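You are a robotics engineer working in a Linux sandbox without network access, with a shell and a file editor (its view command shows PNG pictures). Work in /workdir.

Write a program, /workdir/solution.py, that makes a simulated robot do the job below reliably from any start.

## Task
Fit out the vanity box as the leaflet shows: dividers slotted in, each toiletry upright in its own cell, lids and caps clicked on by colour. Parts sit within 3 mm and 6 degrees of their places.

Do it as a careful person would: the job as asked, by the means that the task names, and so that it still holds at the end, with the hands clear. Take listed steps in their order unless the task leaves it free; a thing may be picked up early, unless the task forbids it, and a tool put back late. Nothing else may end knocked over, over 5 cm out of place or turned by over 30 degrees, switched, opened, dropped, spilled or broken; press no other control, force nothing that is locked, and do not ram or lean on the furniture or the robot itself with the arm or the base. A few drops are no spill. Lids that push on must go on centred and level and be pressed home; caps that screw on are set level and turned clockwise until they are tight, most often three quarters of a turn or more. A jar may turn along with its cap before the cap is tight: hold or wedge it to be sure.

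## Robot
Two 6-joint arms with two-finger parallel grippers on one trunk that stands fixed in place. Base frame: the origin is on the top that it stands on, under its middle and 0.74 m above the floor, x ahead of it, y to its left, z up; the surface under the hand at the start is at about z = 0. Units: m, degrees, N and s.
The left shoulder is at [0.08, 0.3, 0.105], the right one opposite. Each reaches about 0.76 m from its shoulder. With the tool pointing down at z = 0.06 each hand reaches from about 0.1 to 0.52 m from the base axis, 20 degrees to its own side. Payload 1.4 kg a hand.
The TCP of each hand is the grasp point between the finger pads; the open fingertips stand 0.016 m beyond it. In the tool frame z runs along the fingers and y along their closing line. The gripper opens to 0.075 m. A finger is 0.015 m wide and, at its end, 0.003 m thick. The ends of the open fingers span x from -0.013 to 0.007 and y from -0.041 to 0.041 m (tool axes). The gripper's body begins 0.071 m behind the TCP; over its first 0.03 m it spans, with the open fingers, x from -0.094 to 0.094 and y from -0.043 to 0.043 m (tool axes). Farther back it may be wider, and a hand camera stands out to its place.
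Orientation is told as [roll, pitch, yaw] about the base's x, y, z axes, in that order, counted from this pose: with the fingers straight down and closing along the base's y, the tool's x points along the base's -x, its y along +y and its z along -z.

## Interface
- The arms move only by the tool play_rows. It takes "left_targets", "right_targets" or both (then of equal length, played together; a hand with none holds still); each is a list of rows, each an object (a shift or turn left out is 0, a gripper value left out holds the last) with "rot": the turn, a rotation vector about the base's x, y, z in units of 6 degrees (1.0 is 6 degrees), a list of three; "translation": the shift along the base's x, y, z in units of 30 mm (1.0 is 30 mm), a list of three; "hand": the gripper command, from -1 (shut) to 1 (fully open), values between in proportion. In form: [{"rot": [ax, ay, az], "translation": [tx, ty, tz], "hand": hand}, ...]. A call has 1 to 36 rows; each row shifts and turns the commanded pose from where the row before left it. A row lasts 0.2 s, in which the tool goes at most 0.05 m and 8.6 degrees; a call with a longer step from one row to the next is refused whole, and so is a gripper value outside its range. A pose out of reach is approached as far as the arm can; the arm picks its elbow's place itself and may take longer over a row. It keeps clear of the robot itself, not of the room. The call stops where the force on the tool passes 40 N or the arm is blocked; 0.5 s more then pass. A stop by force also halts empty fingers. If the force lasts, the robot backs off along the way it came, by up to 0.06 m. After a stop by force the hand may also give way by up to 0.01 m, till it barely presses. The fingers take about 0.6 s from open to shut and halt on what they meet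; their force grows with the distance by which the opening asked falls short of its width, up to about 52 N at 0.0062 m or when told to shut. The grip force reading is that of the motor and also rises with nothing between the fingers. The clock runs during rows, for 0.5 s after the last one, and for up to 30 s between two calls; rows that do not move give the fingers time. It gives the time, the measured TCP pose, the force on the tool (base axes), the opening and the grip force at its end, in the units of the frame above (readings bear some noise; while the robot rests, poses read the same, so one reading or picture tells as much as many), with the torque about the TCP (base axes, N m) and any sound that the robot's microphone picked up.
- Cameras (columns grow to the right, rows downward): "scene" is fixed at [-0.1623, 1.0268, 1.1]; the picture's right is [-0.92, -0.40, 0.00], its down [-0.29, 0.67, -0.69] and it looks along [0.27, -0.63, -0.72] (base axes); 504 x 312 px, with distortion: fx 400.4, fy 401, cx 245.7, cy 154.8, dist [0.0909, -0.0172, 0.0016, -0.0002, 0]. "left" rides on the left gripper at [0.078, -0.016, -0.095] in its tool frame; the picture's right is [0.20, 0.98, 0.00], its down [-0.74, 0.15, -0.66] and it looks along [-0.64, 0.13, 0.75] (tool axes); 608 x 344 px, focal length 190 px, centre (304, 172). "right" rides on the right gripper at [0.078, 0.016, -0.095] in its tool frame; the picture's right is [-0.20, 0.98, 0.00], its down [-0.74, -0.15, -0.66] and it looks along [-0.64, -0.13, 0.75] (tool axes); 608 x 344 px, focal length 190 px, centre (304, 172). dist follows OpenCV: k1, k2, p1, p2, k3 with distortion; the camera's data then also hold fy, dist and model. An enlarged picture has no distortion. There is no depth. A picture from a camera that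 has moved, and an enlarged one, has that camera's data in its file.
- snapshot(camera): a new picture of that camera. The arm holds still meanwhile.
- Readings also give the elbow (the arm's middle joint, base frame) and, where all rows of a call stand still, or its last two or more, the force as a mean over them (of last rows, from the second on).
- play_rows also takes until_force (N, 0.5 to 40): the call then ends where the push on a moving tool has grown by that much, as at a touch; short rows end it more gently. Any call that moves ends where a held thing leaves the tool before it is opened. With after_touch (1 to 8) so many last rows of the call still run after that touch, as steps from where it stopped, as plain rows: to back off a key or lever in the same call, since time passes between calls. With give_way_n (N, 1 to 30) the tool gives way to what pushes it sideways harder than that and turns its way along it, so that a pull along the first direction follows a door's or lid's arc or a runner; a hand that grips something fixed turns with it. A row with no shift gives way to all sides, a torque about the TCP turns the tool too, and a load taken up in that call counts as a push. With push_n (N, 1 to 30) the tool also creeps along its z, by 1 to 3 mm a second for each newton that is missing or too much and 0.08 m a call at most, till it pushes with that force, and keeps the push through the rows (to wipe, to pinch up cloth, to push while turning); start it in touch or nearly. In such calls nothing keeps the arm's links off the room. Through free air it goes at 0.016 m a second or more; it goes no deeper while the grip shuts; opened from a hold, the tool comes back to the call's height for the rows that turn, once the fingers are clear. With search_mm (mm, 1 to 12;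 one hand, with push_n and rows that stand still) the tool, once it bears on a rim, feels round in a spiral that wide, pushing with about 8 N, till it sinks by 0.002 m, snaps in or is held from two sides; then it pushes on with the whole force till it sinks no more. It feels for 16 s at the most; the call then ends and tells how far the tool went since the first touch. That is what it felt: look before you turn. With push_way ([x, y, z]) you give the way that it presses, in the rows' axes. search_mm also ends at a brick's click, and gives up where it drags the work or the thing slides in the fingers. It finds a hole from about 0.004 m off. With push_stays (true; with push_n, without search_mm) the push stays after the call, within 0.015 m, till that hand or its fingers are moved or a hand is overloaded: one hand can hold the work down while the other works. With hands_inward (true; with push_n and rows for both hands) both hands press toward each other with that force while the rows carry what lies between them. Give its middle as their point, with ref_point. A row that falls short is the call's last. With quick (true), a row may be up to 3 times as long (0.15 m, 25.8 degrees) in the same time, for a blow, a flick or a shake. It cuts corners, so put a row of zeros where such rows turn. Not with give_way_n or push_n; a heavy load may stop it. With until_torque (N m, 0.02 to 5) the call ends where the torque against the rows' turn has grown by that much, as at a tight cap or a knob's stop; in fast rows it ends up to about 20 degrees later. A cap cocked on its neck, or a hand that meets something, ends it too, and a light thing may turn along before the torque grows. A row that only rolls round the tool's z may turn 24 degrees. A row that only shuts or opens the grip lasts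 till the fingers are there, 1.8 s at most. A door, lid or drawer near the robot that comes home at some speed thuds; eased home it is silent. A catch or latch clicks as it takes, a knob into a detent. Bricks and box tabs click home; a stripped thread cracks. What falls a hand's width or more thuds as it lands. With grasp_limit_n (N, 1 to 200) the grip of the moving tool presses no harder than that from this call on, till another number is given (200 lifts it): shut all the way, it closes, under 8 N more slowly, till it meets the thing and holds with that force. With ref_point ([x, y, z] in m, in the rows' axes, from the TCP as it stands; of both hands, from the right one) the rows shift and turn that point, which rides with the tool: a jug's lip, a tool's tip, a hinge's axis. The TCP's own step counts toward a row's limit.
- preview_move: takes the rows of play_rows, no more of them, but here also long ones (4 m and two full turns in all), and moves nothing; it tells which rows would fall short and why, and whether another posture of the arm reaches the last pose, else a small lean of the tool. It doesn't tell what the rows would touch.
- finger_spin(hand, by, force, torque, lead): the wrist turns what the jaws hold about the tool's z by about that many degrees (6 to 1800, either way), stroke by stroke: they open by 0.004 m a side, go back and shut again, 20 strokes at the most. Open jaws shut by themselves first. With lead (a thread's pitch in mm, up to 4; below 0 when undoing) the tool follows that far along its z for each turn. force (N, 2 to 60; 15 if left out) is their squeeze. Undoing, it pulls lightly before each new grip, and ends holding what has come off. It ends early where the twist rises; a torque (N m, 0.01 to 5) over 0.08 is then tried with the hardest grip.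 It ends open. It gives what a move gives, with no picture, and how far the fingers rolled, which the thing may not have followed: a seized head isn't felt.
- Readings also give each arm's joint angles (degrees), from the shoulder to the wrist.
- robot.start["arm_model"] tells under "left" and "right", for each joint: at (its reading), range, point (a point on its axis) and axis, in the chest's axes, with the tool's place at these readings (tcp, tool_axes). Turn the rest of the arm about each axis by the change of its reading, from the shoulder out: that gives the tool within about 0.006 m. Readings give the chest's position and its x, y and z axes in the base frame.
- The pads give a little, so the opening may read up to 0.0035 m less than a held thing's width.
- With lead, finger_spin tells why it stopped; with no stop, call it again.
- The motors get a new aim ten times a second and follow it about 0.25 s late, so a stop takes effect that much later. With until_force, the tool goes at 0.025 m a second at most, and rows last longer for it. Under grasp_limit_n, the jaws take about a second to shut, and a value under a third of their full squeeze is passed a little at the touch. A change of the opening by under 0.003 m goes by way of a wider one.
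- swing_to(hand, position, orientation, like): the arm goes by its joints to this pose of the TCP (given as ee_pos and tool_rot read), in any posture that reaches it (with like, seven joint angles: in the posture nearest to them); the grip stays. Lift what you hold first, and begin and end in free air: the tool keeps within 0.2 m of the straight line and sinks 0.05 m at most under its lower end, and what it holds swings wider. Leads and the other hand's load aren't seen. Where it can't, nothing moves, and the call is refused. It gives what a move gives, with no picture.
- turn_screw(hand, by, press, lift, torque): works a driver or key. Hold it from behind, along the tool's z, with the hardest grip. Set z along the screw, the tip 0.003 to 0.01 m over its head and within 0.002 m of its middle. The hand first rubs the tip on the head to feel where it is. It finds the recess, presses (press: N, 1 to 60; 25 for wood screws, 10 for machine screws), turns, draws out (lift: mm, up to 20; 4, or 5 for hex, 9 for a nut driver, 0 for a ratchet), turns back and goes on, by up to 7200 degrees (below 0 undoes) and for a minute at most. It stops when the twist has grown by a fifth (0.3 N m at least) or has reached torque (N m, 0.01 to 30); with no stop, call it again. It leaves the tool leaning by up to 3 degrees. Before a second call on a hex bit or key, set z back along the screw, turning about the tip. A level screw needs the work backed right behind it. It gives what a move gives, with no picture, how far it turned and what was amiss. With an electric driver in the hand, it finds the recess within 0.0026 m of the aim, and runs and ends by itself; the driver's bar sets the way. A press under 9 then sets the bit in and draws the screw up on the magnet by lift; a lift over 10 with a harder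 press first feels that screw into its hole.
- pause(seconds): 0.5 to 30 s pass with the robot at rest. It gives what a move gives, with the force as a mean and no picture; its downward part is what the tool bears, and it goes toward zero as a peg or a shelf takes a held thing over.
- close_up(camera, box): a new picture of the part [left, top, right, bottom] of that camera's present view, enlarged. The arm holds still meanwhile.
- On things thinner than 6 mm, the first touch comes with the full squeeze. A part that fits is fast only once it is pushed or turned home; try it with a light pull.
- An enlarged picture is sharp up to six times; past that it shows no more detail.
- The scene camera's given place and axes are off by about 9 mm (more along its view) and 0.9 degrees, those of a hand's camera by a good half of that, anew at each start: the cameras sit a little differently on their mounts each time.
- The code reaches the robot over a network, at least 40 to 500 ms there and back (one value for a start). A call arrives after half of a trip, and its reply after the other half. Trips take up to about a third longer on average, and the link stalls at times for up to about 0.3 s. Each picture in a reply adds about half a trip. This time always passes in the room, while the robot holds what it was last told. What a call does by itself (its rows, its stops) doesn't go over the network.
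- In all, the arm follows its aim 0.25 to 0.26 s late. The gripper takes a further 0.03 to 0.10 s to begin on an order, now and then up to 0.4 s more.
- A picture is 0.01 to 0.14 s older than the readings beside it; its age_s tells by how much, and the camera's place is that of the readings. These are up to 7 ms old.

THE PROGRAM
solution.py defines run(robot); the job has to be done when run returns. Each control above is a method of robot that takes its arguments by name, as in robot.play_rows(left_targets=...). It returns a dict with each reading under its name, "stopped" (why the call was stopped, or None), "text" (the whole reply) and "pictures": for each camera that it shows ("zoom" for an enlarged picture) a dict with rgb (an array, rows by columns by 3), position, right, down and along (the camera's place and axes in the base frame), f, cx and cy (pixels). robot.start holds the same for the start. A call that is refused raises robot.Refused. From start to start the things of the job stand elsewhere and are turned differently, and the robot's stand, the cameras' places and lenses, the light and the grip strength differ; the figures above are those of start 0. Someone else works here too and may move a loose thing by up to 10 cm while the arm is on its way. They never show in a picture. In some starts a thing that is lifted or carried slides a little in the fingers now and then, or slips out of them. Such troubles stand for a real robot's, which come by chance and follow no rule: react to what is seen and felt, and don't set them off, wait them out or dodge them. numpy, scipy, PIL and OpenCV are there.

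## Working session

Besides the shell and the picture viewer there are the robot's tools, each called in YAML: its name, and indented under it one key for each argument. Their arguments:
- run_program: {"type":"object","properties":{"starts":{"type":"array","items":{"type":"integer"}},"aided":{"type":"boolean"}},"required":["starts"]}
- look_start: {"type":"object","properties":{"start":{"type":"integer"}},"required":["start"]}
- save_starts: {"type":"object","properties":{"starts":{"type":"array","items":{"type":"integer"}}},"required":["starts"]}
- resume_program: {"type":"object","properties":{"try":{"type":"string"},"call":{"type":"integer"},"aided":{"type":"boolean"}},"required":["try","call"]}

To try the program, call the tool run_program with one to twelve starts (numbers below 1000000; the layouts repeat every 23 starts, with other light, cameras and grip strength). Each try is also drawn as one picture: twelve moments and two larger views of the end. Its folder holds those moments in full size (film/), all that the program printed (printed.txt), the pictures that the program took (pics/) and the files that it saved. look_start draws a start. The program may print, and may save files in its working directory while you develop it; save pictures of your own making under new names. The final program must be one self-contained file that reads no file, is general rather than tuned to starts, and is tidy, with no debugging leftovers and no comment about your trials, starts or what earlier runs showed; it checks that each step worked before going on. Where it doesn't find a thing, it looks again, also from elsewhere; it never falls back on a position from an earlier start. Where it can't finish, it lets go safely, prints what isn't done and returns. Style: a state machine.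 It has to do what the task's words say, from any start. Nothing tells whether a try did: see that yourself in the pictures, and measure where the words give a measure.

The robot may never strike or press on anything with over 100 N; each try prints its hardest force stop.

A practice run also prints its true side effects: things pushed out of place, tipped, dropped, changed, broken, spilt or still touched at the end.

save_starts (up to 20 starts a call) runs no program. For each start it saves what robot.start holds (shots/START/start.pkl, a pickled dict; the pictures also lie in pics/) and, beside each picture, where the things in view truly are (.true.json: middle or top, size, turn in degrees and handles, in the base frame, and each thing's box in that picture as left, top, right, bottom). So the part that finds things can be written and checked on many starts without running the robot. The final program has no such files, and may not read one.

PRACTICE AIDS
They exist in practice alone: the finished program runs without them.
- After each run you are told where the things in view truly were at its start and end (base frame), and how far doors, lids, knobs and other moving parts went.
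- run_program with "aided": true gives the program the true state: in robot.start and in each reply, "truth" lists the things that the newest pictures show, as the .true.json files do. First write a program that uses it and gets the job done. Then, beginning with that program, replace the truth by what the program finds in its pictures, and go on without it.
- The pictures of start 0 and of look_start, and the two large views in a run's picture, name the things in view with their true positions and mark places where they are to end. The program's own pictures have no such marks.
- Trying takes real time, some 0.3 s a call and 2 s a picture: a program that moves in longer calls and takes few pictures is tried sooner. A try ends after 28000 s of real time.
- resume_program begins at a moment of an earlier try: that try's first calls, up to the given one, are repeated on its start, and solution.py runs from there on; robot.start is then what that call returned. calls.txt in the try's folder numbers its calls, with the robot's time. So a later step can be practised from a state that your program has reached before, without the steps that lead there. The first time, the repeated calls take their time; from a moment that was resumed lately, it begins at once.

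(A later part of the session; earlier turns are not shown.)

```bash
cd /workdir; cat src/k_room.py src/l_grasps.py
```

```text
# ---------------------------------------------------------------- what is known to be where

def table_top(low, high):
    return Thing("table", Blocks([cuboid(*np.c_[low, high] / MM, (-20, -2), "table")]), np.eye(4))


def nearest_turn(part, T, like):
    """The pose T, turned about the part's own axis in a way that changes nothing, to come closest to another pose."""
    R = T[:3, :3].T @ like[:3, :3]
    angle = np.arctan2(R[1, 0] - R[0, 1], R[0, 0] + R[1, 1])
    return T @ flat_pose(0, 0, angle if part.round else np.pi * np.round(angle / np.pi))


STANDING = firmness((3, 3, 0.4), (0.4, 0.4, 3))


class Room:
    """The things on the table as last seen, and the walls behind it and to its right."""

    def __init__(self, rng):
        self.rng = rng
        self.box = Thing("vanity box", box_shape(), paint="felt")
        self.leaflet = Thing("leaflet", leaflet_shape(), paint="paper")
        self.boards = [Thing("board", board_shape(rails), paint="board") for rails in (True, False)]
        self.parts = leaflet_parts()
        self.stands = [post(0, 0, 52, 45), post(0, 0, 42, 900)]
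        for s in SIDES.values():
            self.stands += [post(0.06, 0.3 * s, 42, 100), slab("stand", (22, 98), (300 * s - 102, 300 * s + 102), (0, 12))]
        self.any_leaflet = slab("leaflet", (470, 900), (-900, 900), (0, 900))
        self.any_part, self.unsure = slab("part", (-100, 800), (-900, 900), (-900, 120)), True
        self.bound(0.66, -0.40)
        self.top = table_top((-0.2, -1.1), (1.0, 1.1))

    def things(self, *without):
        """All that is found on the table."""
        found = [thing for thing in [self.box, self.leaflet] + self.boards + self.parts if thing.T is not None]
        return self.stands + [thing for thing in found if thing not in without]

    def obstacles(self, *without):
        """The things, the walls, and the spaces in which something not yet found may stand."""
        unknown = [self.any_leaflet] * (self.leaflet.T is None) + [self.any_part] * self.unsure
        return self.things(*without) + self.walls + unknown

    def lift_for(self, part, T):
        """How far a part has to go straight up from a pose to be clear of the box or of its host."""
        if part.kind == "cover":
            return 18 * MM
        return (RIM - FLOOR + (12 if part.kind == "divider" else 6)) * MM if self.in_box(T[:3, 3]) else 15 * MM

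    def in_box(self, point):
        return (np.abs(apply(inv(self.box.T), point)[:2]) < self.box.shape.bounds[1][:2]).all()

    def move_box(self, T, *without):
        """Puts the box, and what is in it, at a new pose."""
        move = T @ inv(self.box.T)
        for part in self.parts:
            if part.T is not None and part not in without and self.in_box(part.centre):
                part.T = move @ part.T
        self.box.T = T

    def ground(self, part):
        """Lowers or lifts a part outside the box onto the table or board that it must be resting on."""
        foot = part.corners[part.corners[:, 2].argmin()]
        edge = min(np.max(np.abs(apply(inv(board.T), foot)[:2]) - board.shape.bounds[1][:2]) for board in self.boards)
        levels = np.array([0.0] * int(edge > -8 * MM) + [BOARD_TOP * MM] * int(edge < 8 * MM))
        step = levels[np.abs(levels - foot[2]).argmin()] - foot[2]
        if step > -12 * MM and not self.in_box(part.centre):
            part.T = shifted(part.T, step * EZ)

    def goal(self, part):
        return (part.host or self.box).T @ part.home

    def bound(self, back, right):
        """Sets where the walls begin."""
        self.back, self.right = back, right
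        self.top = table_top(*self.table)
        self.walls = [slab("wall", (back / MM + 5, 1500), (-1500, 1500), (0, 1200)),
                      slab("wall", (-900, 1500), (-1500, right / MM - 5), (0, 1200)),
                      slab("next table", (-200, 900), (right / MM + 1210, 1800), (0, 120))]

    @property
    def table(self):
        """Two opposite corners of the table."""
        return np.array([-0.04, self.right]), np.array([self.back, self.right + 1.2])

    def evidence(self, shots, *without):
        return [Evidence(shot, self.things(*without) + [self.top]) for shot in shots]

    def best_of(self, evidence, thing, place, count):
        """The views that show most of a place."""
        points = np.r_[place[:2], 0.4 * thing.shape.bounds[1][2] + 0.01] + 0.5 * thing.reach * np.r_[np.eye(3)[:2], -np.eye(3)[:2], [[0, 0, 0]]]
        merit = np.array([each.votes(points, thing.cues)[1].mean() * each.view.f / norm(points[-1] - each.view.eye) for each in evidence])
        return [evidence[k] for k in np.argsort(-merit)[:count] if merit[k] > 0]

    def refine(self, thing, shots, firm, stages=((0, 5), (0, 3), (0, 2))):
        """Fits a thing's edges in several views."""
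        free = {thing: firm, **{shot: firmness(1, 0.25) for shot in shots[1:]}}
        cameras = [shot.T for shot in shots]
        fit = Fit(shots, self.things(thing) + [thing], free, (), stages)
        for shot, T in zip(shots, cameras):
            shot.T = T
        return fit

    def has_room(self, thing, *without):
        """Whether a thing's middle is over the table and not within another thing."""
        low, high = self.table
        others = [other.distance(thing.centre[None])[0] for other in self.things(*self.boards, *without)]
        return (low < thing.centre[:2]).all() and (thing.centre[:2] < high).all() and min(others) > 0.3 * np.ptp(thing.shape.bounds, axis=0).min()

    def candidates(self, evidence, thing, places, ground=(0.0, 0.0), turn=np.pi):
        """Poses near the places, each with its merit, best first."""
        found = []
        for place in places:
            best = self.best_of(evidence, thing, place, 8)
            for rest in thing.rests if best else ():
                merit, T = search(best, thing, place, rest, self.rng, ground, turn)
                if self.has_room(thing.at(T), thing):
                    found.append((merit - 0.03 * (rest != UPRIGHT), T, best))
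        return sorted(found, key=lambda each: -each[0])

    def find_front(self, shots):
        """Turns the box so that the wall with the yellow plate is its front; tells whether the views leave no doubt."""
        wall = np.array([(x, -95.5, z) for x in range(-48, 49, 3) for z in (20, 23, 27, 30)]) * MM
        plate, beside = np.abs(wall[:, 0]) < 26 * MM, np.abs(wall[:, 0]) > 35 * MM
        poses, weights = [self.box.T @ flat_pose(0, 0, yaw) for yaw in (0, np.pi)], np.zeros(2)
        for shot, (k, T) in itertools.product(shots, enumerate(poses)):
            points = apply(T, wall)
            to, uv = points - shot.eye, shot.project(points)
            seen = shot.inside(uv) & (cast(shot.hiders + self.things(), shot.eye, unit(to))[1] > norm(to) - 3 * MM)
            if min(seen[plate].mean(), seen[beside].mean()) > 0.3:
                yellow = sample(shot.soft, uv[:, None])[:, 0] / shot.white @ [0, 1, -0.7] + 0.02
                contrast = np.median(yellow[plate & seen]) / max(np.median(yellow[beside & seen]), 0.02)
                size = np.clip(np.mean(unit(to) @ T[:3, 1] * shot.f / norm(to)) / 200, 0, 1) ** 2
                weights[k] += size * np.clip((contrast - 1.45) / 0.4, -1, 1)
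        self.box.T = poses[weights.argmax()]
        self.box.note = weights  # dev
        return np.ptp(weights) > 1.2

    def find_walls(self, shots):
        """The walls begin where a dark skirting runs along the table."""
        xs, ys = np.arange(0, 0.9, 0.005), self.box.T[1, 3] - np.arange(-0.55, 0.85, 0.005)
        votes, seen = tally(self.evidence(shots), ["skirting"], xs, ys, [0.0])[..., 0]
        beside = np.abs(np.abs(ys - self.box.T[1, 3]) - 0.42) < 0.1
        back = np.flatnonzero((votes[:, beside].sum(1) > 0.35 * seen[:, beside].sum(1) + 5) & (xs > 0.55))
        right = np.flatnonzero((votes[20:120].sum(0) > 0.4 * seen[20:120].sum(0) + 5) & (ys < -0.37))
        self.bound(xs[back[0]] if len(back) else self.back, ys[right[0]] if len(right) else self.right)

    def fit_fixture(self, thing, evidence, poses, least):
        """Gives a thing that stands flat the one of the poses at which its edges fit best, if they fit well enough."""
        found = [(least, None)]
        for thing.T in poses:
            shots = [each.view for each in self.best_of(evidence, thing, thing.centre, 6)]
            fit = self.refine(thing, shots, firmness((25, 25, 0.1), (0.01, 0.01, 5)), ((2, 6), (2, 4), (1, 4), (0, 4), (0, 2.5)))
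            found.append((fit.share[thing], thing.T))
        thing.T = max(found, key=lambda each: each[0])[1]

    def find_leaflet(self, shots):
        """Its foot is a line with paper right behind it and none before it."""
        evidence = self.evidence(shots, self.leaflet)
        xs, ys = np.arange(0.36, self.back, 0.005), self.box.T[1, 3] + np.arange(-0.5, 0.5, 0.005)
        votes, seen = tally(evidence, ["paper"], xs, ys, [7 * MM])[..., 0]
        pattern = np.full((11, 95), -1.0)
        pattern[5:, 5:-5] = 1
        score = cv2.filter2D(votes / (seen + 1), -1, pattern, borderType=cv2.BORDER_CONSTANT)
        i, j = np.unravel_index(score.argmax(), score.shape)
        self.fit_fixture(self.leaflet, evidence, [flat_pose(xs[i], ys[j] + aside) for aside in (0, -0.03, 0.03)], 0.6)

    def find_boards(self, shots):
        """The rack is to the left of the box, the plain board to its right."""
        evidence, (low, high), y = self.evidence(shots, *self.boards), self.table, self.box.T[1, 3]
        for board, area in zip(self.boards, (((low[0], y), high), (low, (high[0], y)))):
            places = likely_places(evidence, board, *area, 1)
            self.fit_fixture(board, evidence, [T for _, T, _ in self.candidates(evidence, board, places * 2, turn=0.05)], 0.4)

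    def find_dividers(self, shots):
        """The dividers begin in the slots of the rack."""
        evidence, rack = self.evidence(shots), self.boards[0]
        for part, x in zip(self.parts, RACK_SLOTS):
            part.T = rack.T @ flat_pose(x * MM, 0, np.pi / 2, BOARD_TOP * MM)
        for part in self.parts[:len(RACK_SLOTS)]:
            views = [each.view for each in self.best_of(evidence, part, part.centre, 6)]
            self.refine(part, views, firmness((2, 2, 1), (1, 1, 0.5)), ((0, 3), (0, 2)))

    def find_part(self, part, shots, low, high, level=BOARD_TOP):
        """Seeks a part within an area, up to some level in mm, by its paints; its edges decide among the best poses."""
        evidence = self.evidence(shots, part)
        found = self.candidates(evidence, part, likely_places(evidence, part, low, high, 3), (0.0, level * MM))
        tried = [(0.0, None)]
        for merit, part.T, best in found[:4]:
            if merit > max(0.0, 0.6 * found[0][0]):
                fit = self.refine(part, [each.view for each in best[:5]], firmness((6, 6, 4), 15))
                merit = weigh(best, part, part.T[None])[0]
                if fit.share[part] > 0.3 and merit > 0:
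                    tried.append((merit + 0.5 * fit.share[part], part.T))
        part.note, part.T = max(tried, key=lambda each: each[0])  # dev
        part.T = max(tried, key=lambda each: each[0])[1]
        if part.T is not None:
            self.ground(part)

    def recognise(self, part, shot):
        """The pose at which a close view shows a part near where it was last seen, or None."""
        evidence, foot = self.evidence([shot], part), part.corners[:, 2].min()
        poses = [(weigh(evidence, part, part.T[None])[0], part.T, 8)]
        if part.kind != "divider" or not self.stands_upright(part):
            found = self.candidates(evidence, part, [part.centre[:2]], (foot - 8 * MM, foot + 5 * MM))
            poses += [(merit, T, 3) for merit, T, _ in found if merit > found[0][0] - 0.25]
        tried = []
        for _, T, error in poses:
            trial = part.at(T)
            firm = firmness((4, 4, 2), (0.7, 0.7, 1.5)) if part.kind == "divider" and T is part.T else firmness(8, 10)
            fit = Fit([shot], self.things(part) + [trial], {trial: firm}, (), stages_for(shot, trial, error))
            tried.append((fit.share[trial], fit.length[trial], weigh(evidence, part, trial.T[None])[0], trial.T))
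        longest = max(length for _, length, _, _ in tried) + 1
        share, _, merit, T = max(tried, key=lambda each: (each[0] - 0.3) * each[1] / longest + 0.7 * each[2])
        say("recognise", [f"{s:.2f}/{n:.0f}/{m:.2f}/t{angle_between(T[:3, 2], EZ) / DEG:.0f}" for s, n, m, T in tried])  # dev
        return T if share > 0.35 and merit > -0.05 else None

    def stands_upright(self, part):
        return part.T[2, 2] > np.cos(12 * DEG)

    def register(self, shot, *without):
        """Fits a camera's pose to the box and the dividers in it; tells whether that worked."""
        camera, marks = shot.T, [self.box] + [part for part in self.parts if part.kind == "divider" and part.placed]
        fit = Fit([shot], self.things(*without), {shot: firmness(8, 1.5)}, marks, stages_for(shot, self.box, 8))
        length = sum(fit.length.values())
        share = sum(fit.share[mark] * fit.length[mark] for mark in marks) / (length + 1)
        say("register", f"{share:.2f}/{length:.0f}", (twist_to(camera, shot.T) * U6).round(1))  # dev
        if share < 0.38 or length < 200:
            shot.T = camera
            return False
        return True

    def inspect(self, part, shots):
        """Finds a part in the box near where it is thought to be; tells whether it shows there."""
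        if part.kind == "divider":
            free = {part: firmness((0.7, 0.7, 4), (0.7, 2, 0.3), part.T)}
        elif part.kind == "cover":
            free = {part: firmness((2, 2, 3), 3), part.host: STANDING}
        else:
            free = {part: STANDING}
        fit = Fit(shots, self.things(), free, (), stages_for(shots[0], part, 4))
        say("inspect", [f"{fit.share[p]:.2f}/{fit.length[p]:.0f}" for p in fit.share])  # dev
        return fit.share[part] > 0.35

    def is_home(self, part, shift=2 * MM, turn=3.5 * DEG):
        goal = nearest_turn(part, self.goal(part), part.T)
        ends = np.array([-EX, EX]) * part.size[0] / 2 if part.kind == "divider" else np.zeros((1, 3))
        off = (apply(part.T, ends) - apply(goal, ends)) * (1 if part.kind in ("divider", "cover") else [1, 1, 0])
        return norm(off).max() < shift and norm(twist_to(goal, part.T)[3:]) < turn




# ---------------------------------------------------------------- grips, and routes from grip to grip

PAD = 11 * MM       # the middle of the contact lies this far beyond the TCP
PLAY = 2.5 * MM     # the least that each finger stands off a part before and after a grip
LEANS = (0, 8, 16, 25, 35, 45, 55, 70, 90, 110, 125, 135, 145, 160)


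@lru_cache(maxsize=None)
def grips_of(part):
    """The ways to hold a part: the hand's poses in the part's frame, the widths, and what each way costs."""
    low, high = part.band
    heights = [h for h in high - np.array((2.5, 4, 5.5, 7, 10, 13) if part.kind == "cover" else (4, 8, 13, 20, 30)) if h > low + 3]
    sides, offsets = (0, 90) if part.kind == "carton" else (0,), (0, 14, 45, 58, 70) if part.kind == "divider" else (0,)
    line = np.arange(low, high)[:, None] * MM * EZ
    balls, radii = hand_balls("left", 0)
    grips = []
    for side, lean, x, h in itertools.product(sides, np.unique([LEANS, np.negative(LEANS)]), np.unique([offsets, np.negative(offsets)]), heights):
        R = spin(2, side * DEG) @ spin(1, -lean * DEG) @ DOWN
        grip = pose(np.array([x, 0, h]) * MM - PAD * R[:, 2], R)
        across, _, along = apply(inv(grip), line + x * MM * EX).T / MM
        contact = np.sum((np.abs(along - 2) < 14) & (across < 7) & (across > -17 + 0.8 * along))
        tips = apply(grip, np.array([(x, 0, 16) for x in FINGER_LEVELS[0, 1:3]]) * MM)[:, 2].min()
        if part.kind == "cover" and abs(lean) < 60 and tips < 0.8 * MM:
            continue
        if contact >= 6 and (part.shape.distance(apply(grip, balls[radii > 0])) - radii[radii > 0]).min() > 5 * MM:
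            grips.append((grip, np.abs(R[:, 1]) @ part.size, 14 / contact + abs(x) / 30 + (min(abs(lean), 60) / 40) ** 2))
    return tuple(map(np.array, zip(*grips)))


def turns_of(part):
    """The turns about its own axis that leave a part the same."""
    return pose(R=spin(2, np.arange(0, 360, 12 if part.round else 180) * DEG))


def way_out(hand):
    """Upward, but within the plane of the fingers."""
    return unit(EZ - hand[..., :3, 1] * hand[..., 2:3, 1])


def hand_gap(arm, hands, width, obstacles):
    """How far the hand stays from the obstacles at its poses and on the way out from them."""
    centres, radii = hand_balls(arm.side, round(width / MM))
    return np.min([gaps(apply(shifted(hands, up * way_out(hands)), centres), radii, obstacles) for up in (0, 0.02, 0.045)], 0)


class Stop:
    """A pose of a part at which a hand may take it or leave it, and what that costs each arm with each grip."""

    def __init__(self, part, T, room, arms, grips):
        self.poses, lift = T @ turns_of(part), room.lift_for(part, T)
        self.costs = np.full((len(arms), len(grips[0]), len(self.poses)), np.inf)
        hands = self.poses @ grips[0][:, None]
        ground = [] if part.kind == "cover" and abs(T[2, 2]) > 0.5 else room.boards
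        others = room.obstacles(part, part.host, part.cover, *room.boards)
        wanted = (hands[..., 2, 2] < -0.42) & (np.abs(hands[..., 2, 1]) < 0.45)
        for (a, arm), width in itertools.product(enumerate(arms), np.unique(grips[1])):
            g, t = np.nonzero(wanted & (grips[1] == width)[:, None])
            ends = shifted(hands[g, t], np.array([-3 * MM, lift])[:, None, None] * way_out(hands[g, t]))
            spare = arm.room(arm.posture_for(ends)).min(0)
            g, t, spare = (x[spare > 1.5 * DEG] for x in (g, t, spare))
            if len(g):
                postures, opening = arm.posture_for(hands[g, t]), width + 2 * PLAY
                below = clearance(arm, postures, ground, opening)
                links = gaps(apply(arm.base, link_balls(arm.side, postures))[:, 3:], LINK_RADII[3:] + 8 * MM, others)
                beside = np.minimum(hand_gap(arm, hands[g, t], opening, others), links)
                cost = (grips[2][g] + 4 * DEG / spare + 2 * np.maximum(0, 1 - postures[:, 2] / (70 * DEG)) + 4 * hands[g, t, 2, 1] ** 2 + 0.5 * (1 + hands[g, t, 2, 2])
                        + 1.2 * MM / np.maximum(below, 1e-6) + 2.5 * MM / np.maximum(beside, 1e-6))
                for off in (twist_to(hands[g, t], tried) for who, tried in part.shunned if who is arm):
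                    cost += 3 * np.exp(-(norm(off[:, :3]) / 0.04) ** 2 - (norm(off[:, 3:]) / (25 * DEG)) ** 2)
                self.costs[a, g, t] = np.where((below > 0.9 * MM) & (beside > 0.8 * MM), cost, np.inf)
        self.cost = self.costs.min(2)


class Leg:
    """One carry of a part: which arm, which grip, and the part's poses at both ends."""

    def __init__(self, arms, grips, start, end, final):
        a, g = np.unravel_index((start.cost + end.cost).argmin(), start.cost.shape)
        self.arm, self.final, self.grip, self.width = arms[a], final, grips[0][g], grips[1][g]
        self.start, self.end = (stop.poses[stop.costs[a, g].argmin()] for stop in (start, end))


def free_places(part, room, arms):
    """Roomy places on the table or a board: some within easy reach of each arm, some of both."""
    (x0, y0), (x1, y1) = room.table
    points = np.array([(x, y, 0.0) for x in np.arange(x0 + 0.05, x1 - 0.05, 0.015) for y in np.arange(y0 + 0.06, y1 - 0.06, 0.015)])
    space = np.min([thing.distance(points + 0.011 * EZ) for thing in room.obstacles(part, *room.boards)], 0)
    for board in room.boards:
        edge = np.max(np.abs(apply(inv(board.T), points)[:, :2]) - board.shape.bounds[1][:2], 1)
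        points[edge < 0, 2] = BOARD_TOP * MM
        space = np.minimum(space, np.abs(edge) + 0.012)
    space = np.minimum(space, room.boards[0].distance(points + 0.011 * EZ))
    ease = np.array([-np.abs(norm(points - shoulder_axis(arm.side)) - 0.38) for arm in arms])
    places = []
    for merit in (*ease, ease.min(0)):
        merit = np.where(space > 0.6 * part.reach + 0.016, np.minimum(space, 0.085) + 0.35 * merit, -np.inf)
        for _ in range(3):
            best = points[merit.argmax()]
            if merit.max() > -np.inf and all(norm(best - place) > 0.04 for place in places):
                places.append(best)
            merit[norm(points - best) < 0.09] = -np.inf
    return places


def plan_leg(part, room, arms):
    """The first carry of the cheapest route to a part's place, with up to two stops on the table for a new grip.

    If an arm holds the part already, the route begins with that grip.
    """
    def link(a, b):
        return (a.cost + b.cost).min() + LEG_COST

    def stop_on(place, R, above=0.0):
        return Stop(part, grounded(part, place[None], R[None], place[2:] + above)[0], room, arms, grips)

    grips, holder = grips_of(part), next((arm for arm in arms if arm.held), None)
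    if holder:
        grips = [np.concatenate([each, [extra]]) for each, extra in zip(grips, (inv(holder.hold), holder.width + 2 * MM, 0))]
    start, end = (Stop(part, T, room, arms, grips) for T in (part.T, room.goal(part)))
    if holder:
        start.cost = np.full_like(start.cost, np.inf)
        start.cost[arms.index(holder), -1] = 0
    routes, least = [(link(start, end), end)], start.cost.min() + end.cost.min() + 2 * LEG_COST
    if routes[0][0] > least + 3 and part.kind != "divider":
        upright = [spin(2, yaw * DEG) for yaw in ((0,) if part.round else (0, 45, 90, 135))]
        lying = [spin(2, yaw * DEG) @ spin(0, np.pi / 2) for yaw in range(0, 360, 45)]
        topples = part.kind == "cover" and part.T[2, 2] < -0.5 and part.size[2] > 0.6 * part.size[0]
        places, stops, others = free_places(part, room, arms), [], room.obstacles(part, *room.boards)
        for rests in (upright, lying):
            for R, place in itertools.product(rests, places):
                corners = apply(grounded(part, place[None], R[None], place[2:]), part.shape.corners)
                if gaps(corners, np.zeros(corners.shape[1]), others)[0] > 8 * MM:
                    rest = stop_on(place, R)
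                    stops.append((stop_on(place, R @ spin(0, 18 * DEG), MM) if topples and rests is lying else rest, rest))
            onward = [link(rest, end) for _, rest in stops]
            for (drop, rest), ahead in zip(stops, onward):
                ahead = min(ahead, *(link(rest, again) + more for (again, _), more in zip(stops, onward)))
                routes.append((link(start, drop) + ahead, drop))
            if min(cost for cost, _ in routes) < least + 9:
                break
    cost, first = min(routes, key=lambda route: route[0])
    if cost == np.inf:
        raise Trouble("no grip leads to its place")
    leg = Leg(arms, grips, start, first, first is end)
    leg.note = cost, start.cost.min(), end.cost.min()  # dev
    return leg


LEG_COST = 2.0
```

```bash
cd /workdir; cat src/a_geometry.py src/b_paints.py src/c_solids.py src/d_shapes.py
```

```text
"""Fits out the vanity box: dividers, toiletries, caps and lids, in the leaflet's order.

Known shapes are fitted to the edges in the hand cameras' pictures, grasps and paths are planned
against those shapes, and a state machine (at the end of the file) takes each part to its place
and checks it there.
"""
import itertools
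from functools import cached_property, lru_cache

import cv2
import numpy as np
from scipy.linalg import block_diag
from scipy.optimize import least_squares
from scipy.spatial import ConvexHull
from scipy.spatial.distance import cdist
from scipy.spatial.transform import Rotation

MM = 0.001
DEG = np.pi / 180
EX, EY, EZ = np.eye(3)
SIDES = {"left": 1, "right": -1}


# ---------------------------------------------------------------- poses (4 x 4 matrices)

def unit(v):
    v = np.asarray(v, float)
    return v / np.maximum(np.linalg.norm(v, axis=-1, keepdims=True), 1e-12)


def norm(v):
    return np.linalg.norm(v, axis=-1)


def rot(w):
    """The rotation matrix of a rotation vector."""
    return cv2.Rodrigues(np.asarray(w, float).reshape(3))[0]


def rotvec(R):
    return Rotation.from_matrix(R[..., :3, :3]).as_rotvec()


def spin(axis, angles):
    """Rotation matrices about the x, y or z axis (0, 1, 2)."""
    i, j = (axis + 1) % 3, (axis + 2) % 3
    R = np.zeros(np.shape(angles) + (3, 3))
    R[..., axis, axis] = 1
    R[..., i, i] = R[..., j, j] = np.cos(angles)
    R[..., j, i] = np.sin(angles)
    R[..., i, j] = -R[..., j, i]
    return R


def pose(p=(0, 0, 0), R=np.eye(3)):
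    """A pose, or an array of poses, from places and rotation matrices."""
    T = np.zeros(np.broadcast_shapes(np.shape(p)[:-1], np.shape(R)[:-2]) + (4, 4))
    T[..., :3, :3], T[..., :3, 3], T[..., 3, 3] = R, p, 1
    return T


def inv(T):
    return pose(-T[:3, :3].T @ T[:3, 3], T[:3, :3].T)


def apply(T, points):
    """The points as carried by a pose, or by each of an array of poses."""
    place = T[..., :3, 3] if np.ndim(points) == 1 else T[..., None, :3, 3]
    return np.asarray(points) @ np.swapaxes(T[..., :3, :3], -1, -2) + place


def shifted(T, shift):
    return pose(T[..., :3, 3] + shift, T[..., :3, :3])


def turned(T, w, about):
    """T turned by the rotation vector w about a point."""
    R = rot(w)
    return pose(about + R @ (T[:3, 3] - about), R @ T[:3, :3])


def nudged(T, twist):
    """T shifted by twist[:3] and turned about its own origin by twist[3:]."""
    return pose(T[:3, 3] + twist[:3], rot(twist[3:]) @ T[:3, :3])


def twist_to(A, B):
    """The twist that nudges A to B."""
    return np.concatenate([B[..., :3, 3] - A[..., :3, 3], rotvec(B @ np.swapaxes(pose(R=A[..., :3, :3]), -1, -2))], -1)


def turn_between(a, b):
    """The shortest rotation vector from direction a to direction b."""
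    axis = np.cross(a, b)
    if norm(axis) < 1e-9:
        axis = np.cross(a, [0.3, 0.8, 0.5])
    return unit(axis) * angle_between(a, b)


def angle_between(a, b):
    return np.arccos(np.clip(np.sum(unit(a) * unit(b), axis=-1), -1, 1))


def heading(v):
    return np.arctan2(v[1], v[0])


def flat_pose(x, y, yaw=0.0, z=0.0):
    return pose((x, y, z), rot(yaw * EZ))


def wrap(angle, period=2 * np.pi):
    return (angle + period / 2) % period - period / 2


# ---------------------------------------------------------------- colours

# Against the table's grey: hue (degrees), its spread, range of saturation, range of brightness.
PAINTS = {
    "any": None,
    "label": None,
    "table": (0, 180, (0.0, 0.008), (0.45, 1.2)),
    "skirting": (42, 15, (0.08, 0.5), (0.08, 0.42)),
    "board": (27, 4, (0.38, 0.6), (0.4, 1.3)),
    "wood": (19, 11, (0.2, 0.72), (0.08, 0.8)),
    "felt": (145, 12, (0.13, 0.35), (0.1, 0.8)),
    "ply": (34, 5, (0.15, 0.38), (0.3, 1.8)),
    "white": (0, 35, (0.033, 0.11), (0.58, 2.2)),
    "paper": (-10, 20, (0.03, 0.07), (0.9, 2.0)),
    "snow": (0, 180, (0.0, 0.06), (1.45, 2.2)),
    "steel": (0, 180, (0.0, 0.11), (0.45, 2.2)),
    "black": (0, 180, (0.0, 0.14), (0.06, 0.45)),
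    "pink": (-11, 7, (0.33, 0.6), (0.33, 1.3)),
    "green": (110, 17, (0.36, 0.75), (0.14, 0.9)),
    "yellow": (45, 4, (0.55, 1.0), (0.35, 1.3)),
    "orange": (23, 4, (0.7, 1.15), (0.33, 1.2)),
    "purple": (-80, 16, (0.22, 0.5), (0.25, 1.0)),
    "blue": (-137, 7, (0.35, 0.95), (0.2, 1.3)),
    "red": (2, 6, (0.55, 1.45), (0.18, 1.2)),
    "balm": (40, 3, (0.32, 0.45), (0.8, 1.6)),
    "clay": (43, 4, (0.17, 0.25), (0.7, 1.4)),
}
PAINT = {name: i for i, name in enumerate(PAINTS)}
PAINT_NAMES = list(PAINTS)


def tones(rgb, white):
    """Two chroma coordinates and the logarithm of brightness, against the table's colour."""
    c = rgb / white
    level = c.mean(-1) + 0.02
    return np.stack([(2 * c[..., 0] - c[..., 1] - c[..., 2]) / (3 * level),
                     (c[..., 1] - c[..., 2]) / (np.sqrt(3) * level), np.log(level)], -1)


def likeness(tone, paint, shade=False):
    """How well tones suit a paint, from 0 to 1; with shade, it counts little that they are too dark."""
    if PAINTS[paint] is None:
        return np.ones(tone.shape[:-1], np.float32)
    hue, spread, (pale, deep), (dark, bright) = PAINTS[paint]
    x, y, level = tone[..., 0], tone[..., 1], tone[..., 2]
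    saturation = np.hypot(x, y)
    off_hue = np.maximum(np.abs(wrap(np.arctan2(y, x) - hue * DEG)) - spread * DEG, 0) * saturation
    off_saturation = saturation - np.clip(saturation, pale, deep)
    off_level = np.maximum(level - np.clip(level, np.log(dark), np.log(bright)), -0.19 if shade else -9)
    noise = 0.012 + 0.006 * np.exp(-level) + 0.1 * saturation
    miss = (off_hue ** 2 + off_saturation ** 2) / noise ** 2 + (off_level / 0.2) ** 2
    return (1 / (1 + miss * miss)).astype(np.float32)


# ---------------------------------------------------------------- solids

class Shape:
    """What all solids share. Each has corners, and can cast rays, give its lines and tell distances."""

    @cached_property
    def bounds(self):
        return self.corners.min(0), self.corners.max(0)

    @cached_property
    def reach(self):
        return norm(self.corners - np.mean(self.bounds, 0)).max()

    @cached_property
    def skin(self):
        """Points spread evenly over the surface, their normals and paints, and the area of each."""
        rng, middle, hits = np.random.default_rng(0), np.mean(self.bounds, 0), []
        for way in unit(rng.normal(size=(60, 3))):
            eye = middle + 30 * self.reach * way
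            rays = unit(rng.uniform(*self.bounds, (60, 3)) - eye)
            depth, normal, paint = self.cast(eye, rays)
            hits.append(np.c_[eye + rays * np.minimum(depth, 99)[:, None], normal, paint][depth < 99])
        hits = np.vstack(hits)
        hits = hits[spread_out(hits[:, :3], 140 if self.reach < 0.06 else 260)]
        return hits[:, :3], hits[:, 3:6], hits[:, 6].astype(int), ConvexHull(self.corners).area / len(hits)


def spread_out(points, count):
    """The indices of so many of the points, each as far as can be from those before it."""
    chosen, gaps = [], np.full(len(points), np.inf)
    for _ in range(min(count, len(points))):
        chosen.append(gaps.argmax())
        gaps = np.minimum(gaps, norm(points - points[chosen[-1]]))
    return np.array(chosen, int)


class Blocks(Shape):
    """Convex solids, each given by its corners and its paint."""

    def __init__(self, solids):
        planes, edges = [], []
        for corners, _ in solids:
            hull = ConvexHull(corners)
            planes.append(np.unique(hull.equations.round(7), axis=0))
            for i, face in enumerate(hull.simplices):
                for k, j in enumerate(hull.neighbors[i]):
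                    if j > i and hull.equations[i, :3] @ hull.equations[j, :3] < 0.98:
                        edges.append(hull.points[np.delete(face, k)])
        most = max(map(len, planes))
        self.planes = np.array([np.resize(p, (most, 4)) for p in planes])
        self.paints = np.array([PAINT[paint] for _, paint in solids])
        self.edges = np.array(edges)
        self.corners = np.vstack([corners for corners, _ in solids])

    def cast(self, eye, rays):
        """Depth, normal and paint where each ray first meets a solid."""
        count, most, _ = self.planes.shape
        normals = self.planes[..., :3]
        height = normals @ eye + self.planes[..., 3]
        slope = (rays @ normals.reshape(-1, 3).T).reshape(-1, count, most)
        t = -height / np.where(np.abs(slope) < 1e-12, 1e-12, slope)
        inward = np.where(slope <= -1e-12, t, -np.inf)
        enter, leave = inward.max(2), np.where(slope > -1e-12, t, np.inf).min(2)
        enter = np.where((enter < leave) & (enter > 0), enter, np.inf)
        each, first = np.arange(len(rays)), enter.argmin(1)
        return enter[each, first], normals[first, inward[each, first].argmax(1)], self.paints[first]

    def lines(self, eye):
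        return self.edges

    def distance(self, points):
        """How far the points lie outside, at least; below zero inside."""
        count, most, _ = self.planes.shape
        flat = self.planes.reshape(-1, 4)
        return (points @ flat[:, :3].T + flat[:, 3]).reshape(-1, count, most).max(2).min(1)


class Lathe(Shape):
    """A solid of revolution about z: a profile of (radius, height in mm, paint of the band from there on)."""

    def __init__(self, profile):
        self.profile, self.nodes = profile, np.array([node[:2] for node in profile], float) * MM
        self.paints = np.array([PAINT[node[2]] for node in profile[:-1]])
        (self.r0, self.z0), (self.dr, self.dz) = self.nodes[:-1].T, np.diff(self.nodes, axis=0).T
        a = np.linspace(0, 2 * np.pi, 49)
        rings = np.array([np.c_[r * np.cos(a), r * np.sin(a), z + 0 * a] for r, z in self.nodes if r > 0])
        self.rings = np.stack([rings[:, :-1], rings[:, 1:]], 2).reshape(-1, 2, 3)
        self.corners = rings[:, :-1:3].reshape(-1, 3)
        self.outline = np.unique(ConvexHull(np.vstack([self.nodes, self.nodes * [-1, 1]])).equations, axis=0)

    def cast(self, eye, rays):
        flat = np.abs(self.dz) < 1e-9
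        k = self.dr / np.where(flat, 1, self.dz)
        radius = self.r0 + k * (eye[2] - self.z0)
        dz = np.where(np.abs(rays[:, 2:]) < 1e-9, 1e-9, rays[:, 2:])
        a = (rays[:, :2] ** 2).sum(1, keepdims=True) - (k * dz) ** 2
        a = np.where(np.abs(a) < 1e-12, 1e-12, a)
        b = rays[:, :2] @ eye[:2, None] - radius * k * dz
        root = b * b - a * (eye[:2] @ eye[:2] - radius ** 2)
        wide = np.sqrt(np.maximum(root, 0))
        t = np.where(flat, (self.z0 - eye[2]) / dz, (-b - np.sign(self.dz) * wide) / a)
        x, y = eye[0] + t * rays[:, :1], eye[1] + t * rays[:, 1:2]
        along = np.where(flat, (np.hypot(x, y) - self.r0) / np.where(flat, self.dr, 1),
                         (eye[2] + t * dz - self.z0) / np.where(flat, 1, self.dz))
        t = np.where((flat | (root > 0)) & (along >= 0) & (along <= 1) & (t > 0), t, np.inf)
        each, first = np.arange(len(rays)), t.argmin(1)
        out = unit(np.c_[x[each, first], y[each, first]])
        return t[each, first], unit(np.c_[out * self.dz[first, None], -self.dr[first]]), self.paints[first]

    def lines(self, eye):
        """The rings, and the lines along which the sight from the eye grazes the bands."""
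        band = self.dz > 0.4 * MM
        r0, z0, dr, dz = self.r0[band], self.z0[band], self.dr[band], self.dz[band]
        cos = (r0 + dr / dz * (eye[2] - z0)) / max(np.hypot(*eye[:2]), 1e-9)
        lines = [self.rings]
        for sign in (-1, 1):
            a = heading(eye) + sign * np.arccos(np.clip(cos, -1, 1))
            ends = [np.c_[r * np.cos(a), r * np.sin(a), z] for r, z in ((r0, z0), (r0 + dr, z0 + dz))]
            lines.append(np.stack(ends, 1)[np.abs(cos) < 1])
        return np.vstack(lines)

    def distance(self, points):
        flat = np.c_[np.hypot(points[:, 0], points[:, 1]), points[:, 2]]
        return (flat @ self.outline[:, :2].T + self.outline[:, 2]).max(1)


class Balls(Shape):
    """A chain of balls, for the links of an arm."""

    def __init__(self, centres, radii):
        self.centres, self.radii = centres, radii
        self.corners = np.vstack([centres - radii[:, None], centres + radii[:, None]])

    def cast(self, eye, rays):
        to = self.centres - eye
        along = rays @ to.T
        inside = self.radii ** 2 - (to * to).sum(1) + along ** 2
        depth = np.where((inside > 0) & (along > 0), along - np.sqrt(np.abs(inside)), np.inf).min(1)
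        return depth, -rays, np.full(len(rays), PAINT["any"])

    def distance(self, points):
        return (cdist(points, self.centres) - self.radii).min(1)


def cuboid(x, y, z, paint):
    """A solid for Blocks from its ranges in mm."""
    return np.array(list(itertools.product(x, y, z)), float) * MM, paint


UPRIGHT = (0, 0, 0)


class Thing:
    """A shape at a pose T, which is None while the thing is not found.

    cues are the paints that it is sought by. Each of its rests is a tilt, the play of that tilt and
    a roll about its own axis, in degrees.
    """

    def __init__(self, name, shape, T=None, paint=None):
        self.name, self.shape, self.T, self.paint = name, shape, T, paint
        self.middle, self.reach = np.mean(shape.bounds, 0), shape.reach
        self.cues, self.rests = [paint], [UPRIGHT]

    def at(self, T):
        return Thing(self.name, self.shape, T, self.paint)

    @property
    def centre(self):
        return apply(self.T, self.middle)

    @property
    def corners(self):
        return apply(self.T, self.shape.corners)

    def distance(self, points):
        local = (points - self.T[:3, 3]) @ self.T[:3, :3]
        return np.concatenate([self.shape.distance(local[k:k + 2000]) for k in range(0, len(local), 2000)])


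def cast(things, eye, rays):
    """For unit rays: the index of the thing first met (-1 for none), the depth, the normal and the paint."""
    which, depth = np.full(len(rays), -1), np.full(len(rays), np.inf)
    normal, paint = np.zeros((len(rays), 3)), np.full(len(rays), PAINT["any"])
    for i, thing in enumerate(things):
        to = thing.centre - eye
        near = np.flatnonzero(to @ to - np.maximum(rays @ to, 0) ** 2 < thing.reach ** 2)
        if len(near):
            R = thing.T[:3, :3]
            t, n, p = thing.shape.cast((eye - thing.T[:3, 3]) @ R, rays[near] @ R)
            won = t < depth[near]
            near = near[won]
            which[near], depth[near], normal[near], paint[near] = i, t[won], n[won] @ R.T, p[won]
    return which, depth, normal, paint


# ---------------------------------------------------------------- the box and its parts (mm; origin in the middle of the foot)

FLOOR, RIM = 9.5, 46.0
COLUMN, ROW = 63.0, 57.0


def box_shape():
    inner, wall, pitch = (92, 83), (96, 87), (COLUMN, ROW)
    solids = [cuboid((-wall[0], wall[0]), (-wall[1], wall[1]), (0, FLOOR - 0.1), "wood"),
              cuboid((-inner[0], inner[0]), (-inner[1], inner[1]), (1, FLOOR), "felt")]
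    for s in (-1, 1):
        solids.append(cuboid((s * wall[0], s * 104), (-95, 95), (0, RIM), "wood"))
        solids.append(cuboid((-wall[0], wall[0]), (s * wall[1], s * 95), (0, RIM), "wood"))
        for axis, piece in itertools.product((0, 1), (0, 1, 2)):
            corners = []
            for z, slot in ((FLOOR - 0.1, 6), (RIM - 6.5, 6), (RIM, 9.6)):
                end, a, b = wall[1 - axis], (pitch[1 - axis] - slot) / 2, (pitch[1 - axis] + slot) / 2
                ranges = [(s * inner[axis], s * wall[axis]), ((-end, -b), (-a, a), (b, end))[piece]]
                corners.append(cuboid(ranges[axis], ranges[1 - axis], (z,), "wood")[0])
            solids.append((np.vstack(corners), "wood"))
    return Blocks(solids)


def divider_shape(length, pitch, notches_up):
    notched, whole = ((17, 34), (0, 17)) if notches_up else ((0, 17), (17, 34))
    end, a, b = length / 2, pitch / 2 - 3, pitch / 2 + 3
    return Blocks([cuboid((-end, end), (-2.5, 2.5), whole, "ply")]
                  + [cuboid(span, (-2.5, 2.5), notched, "ply") for span in ((-end, -b), (-a, a), (b, end))])


def turned_shape(*bands):
    """A Lathe from its outline, foot first, as (radius, height, paint from there on); both ends are bevelled."""
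    (foot, _, paint), (top, height, top_paint) = bands[0], bands[-1]
    return Lathe([(0, 0, paint), (foot - 1.5, 0, paint), (foot, 1.5, paint), *bands[1:-1],
                  (top, height - 1.3, bands[-2][2]), (top - 1.3, height, top_paint), (0, height, None)])


def bottle_shape(paint, height, collar, neck):
    shoulder, neck_foot = height - 24, height - 11
    return turned_shape((21.5, 0, paint), (21.5, 0.38 * shoulder, "label"), (21.5, 0.94 * shoulder, paint),
                        (21.5, shoulder, paint), (collar, neck_foot, paint), (neck, neck_foot, "white"),
                        (neck, height, "white"))


def pot_shape(paint, filling, radius):
    return Lathe([(0, 0, paint), (radius - 1.5, 0, paint), (radius, 1.5, paint), (radius, 12, "label"),
                  (radius, 43.5, paint), (radius, 46.5, paint), (radius - 3.6, 46.5, paint), (radius - 3.6, 53.7, paint),
                  (radius - 4.9, 55, paint), (radius - 6, 55, filling), (0, 55, None)])


def cover_shape(paint, radius, height, bore, depth):
    return Lathe([(0, depth, paint), (bore, depth, paint), (bore, 0, paint), (radius, 0, paint),
                  (radius, height - 1.5, paint), (radius - 1.5, height, paint), (0, height, None)])


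class Part(Thing):
    """A thing that goes into the box.

    kind is "divider", "round", "carton" or "cover"; home is its pose in the box's frame, or for a cover in that of
    its host; band is the range of heights (mm) at which the fingers can hold it. shunned lists the arms and poses of
    their hands with which handling it went wrong.
    """

    def __init__(self, name, kind, shape, paint, home, band, host=None):
        super().__init__(name, shape, None, paint)
        self.kind, self.home, self.band, self.host = kind, home, band, host
        self.round = isinstance(shape, Lathe)
        self.size = shape.bounds[1] - shape.bounds[0]
        self.weight = {"divider": 0.15, "cover": 0.05}.get(kind, 0.8)
        self.cover, self.placed, self.attempts, self.shunned = None, False, 0, []
        if host:
            host.cover = self
        rolls = (0, 90) if kind == "carton" else (0,)
        self.rests = [UPRIGHT] + [(tilt, play, roll) for roll in rolls for tilt, play in ((90, 0), (45, 35))]
        self.rests += [(180, 0, 0)] * (kind != "carton") + [(160, 15, 0)] * (kind == "cover")

    def wear_cover(self):
        """Once its cover is on, the two are one solid."""
        seat = self.cover.home[2, 3] / MM
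        top = [(r, seat + z, paint) for r, z, paint in self.cover.shape.profile[3:]]
        body = [node for node in self.shape.profile if node[1] < seat - 0.1]
        self.shape, self.cover.T = Lathe(body + top), None
        self.middle, self.reach, self.size = np.mean(self.shape.bounds, 0), self.shape.reach, np.ptp(self.shape.bounds, axis=0)
        if top[0][0] == body[-1][0]:
            self.band = (self.band[0], top[-1][1])


def leaflet_parts():
    """The parts in the leaflet's order. The box's front is at its -y; columns and rows count from the middle cell."""
    def cell(column, row, yaw=0):
        return flat_pose(column * COLUMN * MM, row * ROW * MM, yaw * DEG, FLOOR * MM)

    def cover(name, host, shape, seat):
        return Part(name, "cover", shape, host.paint, pose(seat * MM * EZ), (0, shape.bounds[1][2] / MM), host)

    def carton(name, paint, height, column):
        shape = Blocks([cuboid((-25, 25), (-21.5, 21.5), (0, height), paint)])
        return Part(name, "carton", shape, paint, cell(column, 0), (10, height))

    long, short = divider_shape(191, COLUMN, True), divider_shape(173, ROW, False)
    dividers = [Part("long divider", "divider", long, "ply", cell(0, s / 2), (14, 34)) for s in (1, -1)]
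    dividers += [Part("short divider", "divider", short, "ply", cell(s / 2, 0, 90), (14, 34)) for s in (-1, 1)]
    rose = Part("rose water bottle", "round", bottle_shape("pink", 84, 12, 8), "pink", cell(-1, 1), (15, 60))
    oil = Part("hair oil bottle", "round", bottle_shape("green", 94, 13, 9.5), "green", cell(0, 1), (15, 70))
    talc = Part("talc tin", "round", turned_shape((22.5, 0, "yellow"), (22.5, 86, "yellow"), (16.3, 94, "yellow"),
                                                  (14, 94, "steel"), (14, 102, "steel")), "yellow", cell(1, 1), (20, 86))
    caps = [cover("hair oil cap", oil, cover_shape("green", 13.3, 19, 10.5, 13), 83),
            cover("rose water cap", rose, cover_shape("pink", 11.8, 19, 9, 13), 73)]
    tub = Part("cotton bud tub", "round", turned_shape((22, 0, "white"), (22, 69.5, "white"), (23, 69.5, "white"),
                                                       (23, 79, "white")), "white", cell(-1, 0), (15, 68))
    cartons = [carton("sandal soap carton", "orange", 66, 0), carton("henna carton", "purple", 76, 1)]
    pots, lids = [], []
    for column, name, paint, filling, radius in ((-1, "cold cream", "blue", "snow", 23.5), (0, "balm", "red", "balm", 21.5),
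                                                 (1, "face clay", "black", "clay", 22.5)):
        pots.append(Part(name + " pot", "round", pot_shape(paint, filling, radius), paint, cell(column, -1), (12, 46.5)))
        pots[-1].cues = [paint, filling]
        lids.append(cover(name + " lid", pots[-1], cover_shape(paint, radius, 13, radius - 3, 9), 46.5))
    return dividers + [rose, oil, talc] + caps + [tub] + cartons + pots + lids


# ---------------------------------------------------------------- what else stands on the table (mm)

BOARD_TOP = 8.0
RACK_SLOTS = (-130, -80, -30, 20)


def board_shape(with_rails):
    rails = [cuboid((x + s * 3, x + s * 7), (-90, 90), (BOARD_TOP, 18), "any") for x in RACK_SLOTS for s in (-1, 1)]
    return Blocks([cuboid((-160, 160), (-135, 135), (0, BOARD_TOP), "board")] + rails * with_rails)


def leaflet_shape():
    """A sheet that leans back on a prop."""
    def prism(outline, half_width, paint):
        return np.array([(x, y, z) for x, z in outline for y in (-half_width, half_width)]) * MM, paint

    return Blocks([prism(((0, 7), (149, 264), (152, 262), (3, 5)), 210, "paper"),
                   prism(((2, 0), (150, 258), (200, 0)), 195, "any")])


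def slab(name, x, y, z):
    return Thing(name, Blocks([cuboid(x, y, z, "any")]), np.eye(4))


def post(x, y, radius, height):
    return Thing("stand", Lathe([(0, 0, "any"), (radius, 0, "any"), (radius, height, "any"), (0, height, None)]), flat_pose(x, y))


# ---------------------------------------------------------------- the robot's own shape (mm, in the tool's frame)

# A finger, level by level: z, its far and near edge in x, its inner and outer face in y from the pad.
FINGER_LEVELS = np.array([(16, -4.1, 7, 0, 2.6), (3, -15, 7.4, 0, 4.7), (-12, -27.2, 7.5, 0.6, 7.2),
                          (-35, -47.6, 8.4, 1.9, 15.8), (-50, -71.3, 6.3, 4.1, 24.4), (-61, -94, 5.6, 3, 26.2)])
FINGERS = {s: Blocks([(np.array([(x, s * y, z) for z, far, near, *ys in pair for x in (far, near) for y in ys]) * MM, "black")
                      for pair in zip(FINGER_LEVELS, FINGER_LEVELS[1:])]) for s in (-1, 1)}
SLIDES = {s: Blocks([cuboid((-44, 7), (s * 26, -s * 42), (-68, -59), "any")]) for s in (-1, 1)}
PALM = Blocks([cuboid((-85, 9), (-44, 44), (-83, -62), "any"), cuboid((-72, -14), (-30, 30), (-190, -83), "any")])
WIDEST = 0.075


def hand_things(side, T, width):
    """The fingers, then the rest of the hand that its own camera sees."""
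    jaws = {s: T @ pose(s * width / 2 * EY) for s in (-1, 1)}
    return ([Thing("finger", FINGERS[s], jaws[s]) for s in (-1, 1)]
            + [Thing("slide", SLIDES[SIDES[side]], jaws[SIDES[side]]), Thing("palm", PALM, T)])


@lru_cache(maxsize=None)
def hand_balls(side, width_mm):
    """Centres and radii of balls that cover the hand; on the fingers they are mere points."""
    balls = []
    for z in (16, 12, 8, 4, 0, -4, -8, -12, -17, -22, -28, -35, -42, -50, -56, -61, -68):
        far, near, inner, outer = (np.interp(-z, -FINGER_LEVELS[:, 0], FINGER_LEVELS[:, k]) for k in range(1, 5))
        section = [(x, outer) for x in np.linspace(far, near, int((near - far) / (6 - z / 8)) + 2)]
        section += [(x, inner) for x in np.linspace(far, near, 3)]
        balls += [(x, s * (width_mm / 2 + y), z, 0) for x, y in section for s in (-1, 1)]
    balls += [(x, y, -70, 14) for x in np.linspace(-76, -4, 5) for y in np.linspace(-32, 32, 5)]
    balls += [(-44, 0, z, 32) for z in (-105, -135, -165)]
    balls += [(x, -SIDES[side] * 9, -116, 12) for x in (0, 20, 40, 60)] + [(86, -SIDES[side] * 18, -104, 20)]
    balls = np.array(balls) * MM
    return balls[:, :3], balls[:, 3]
```

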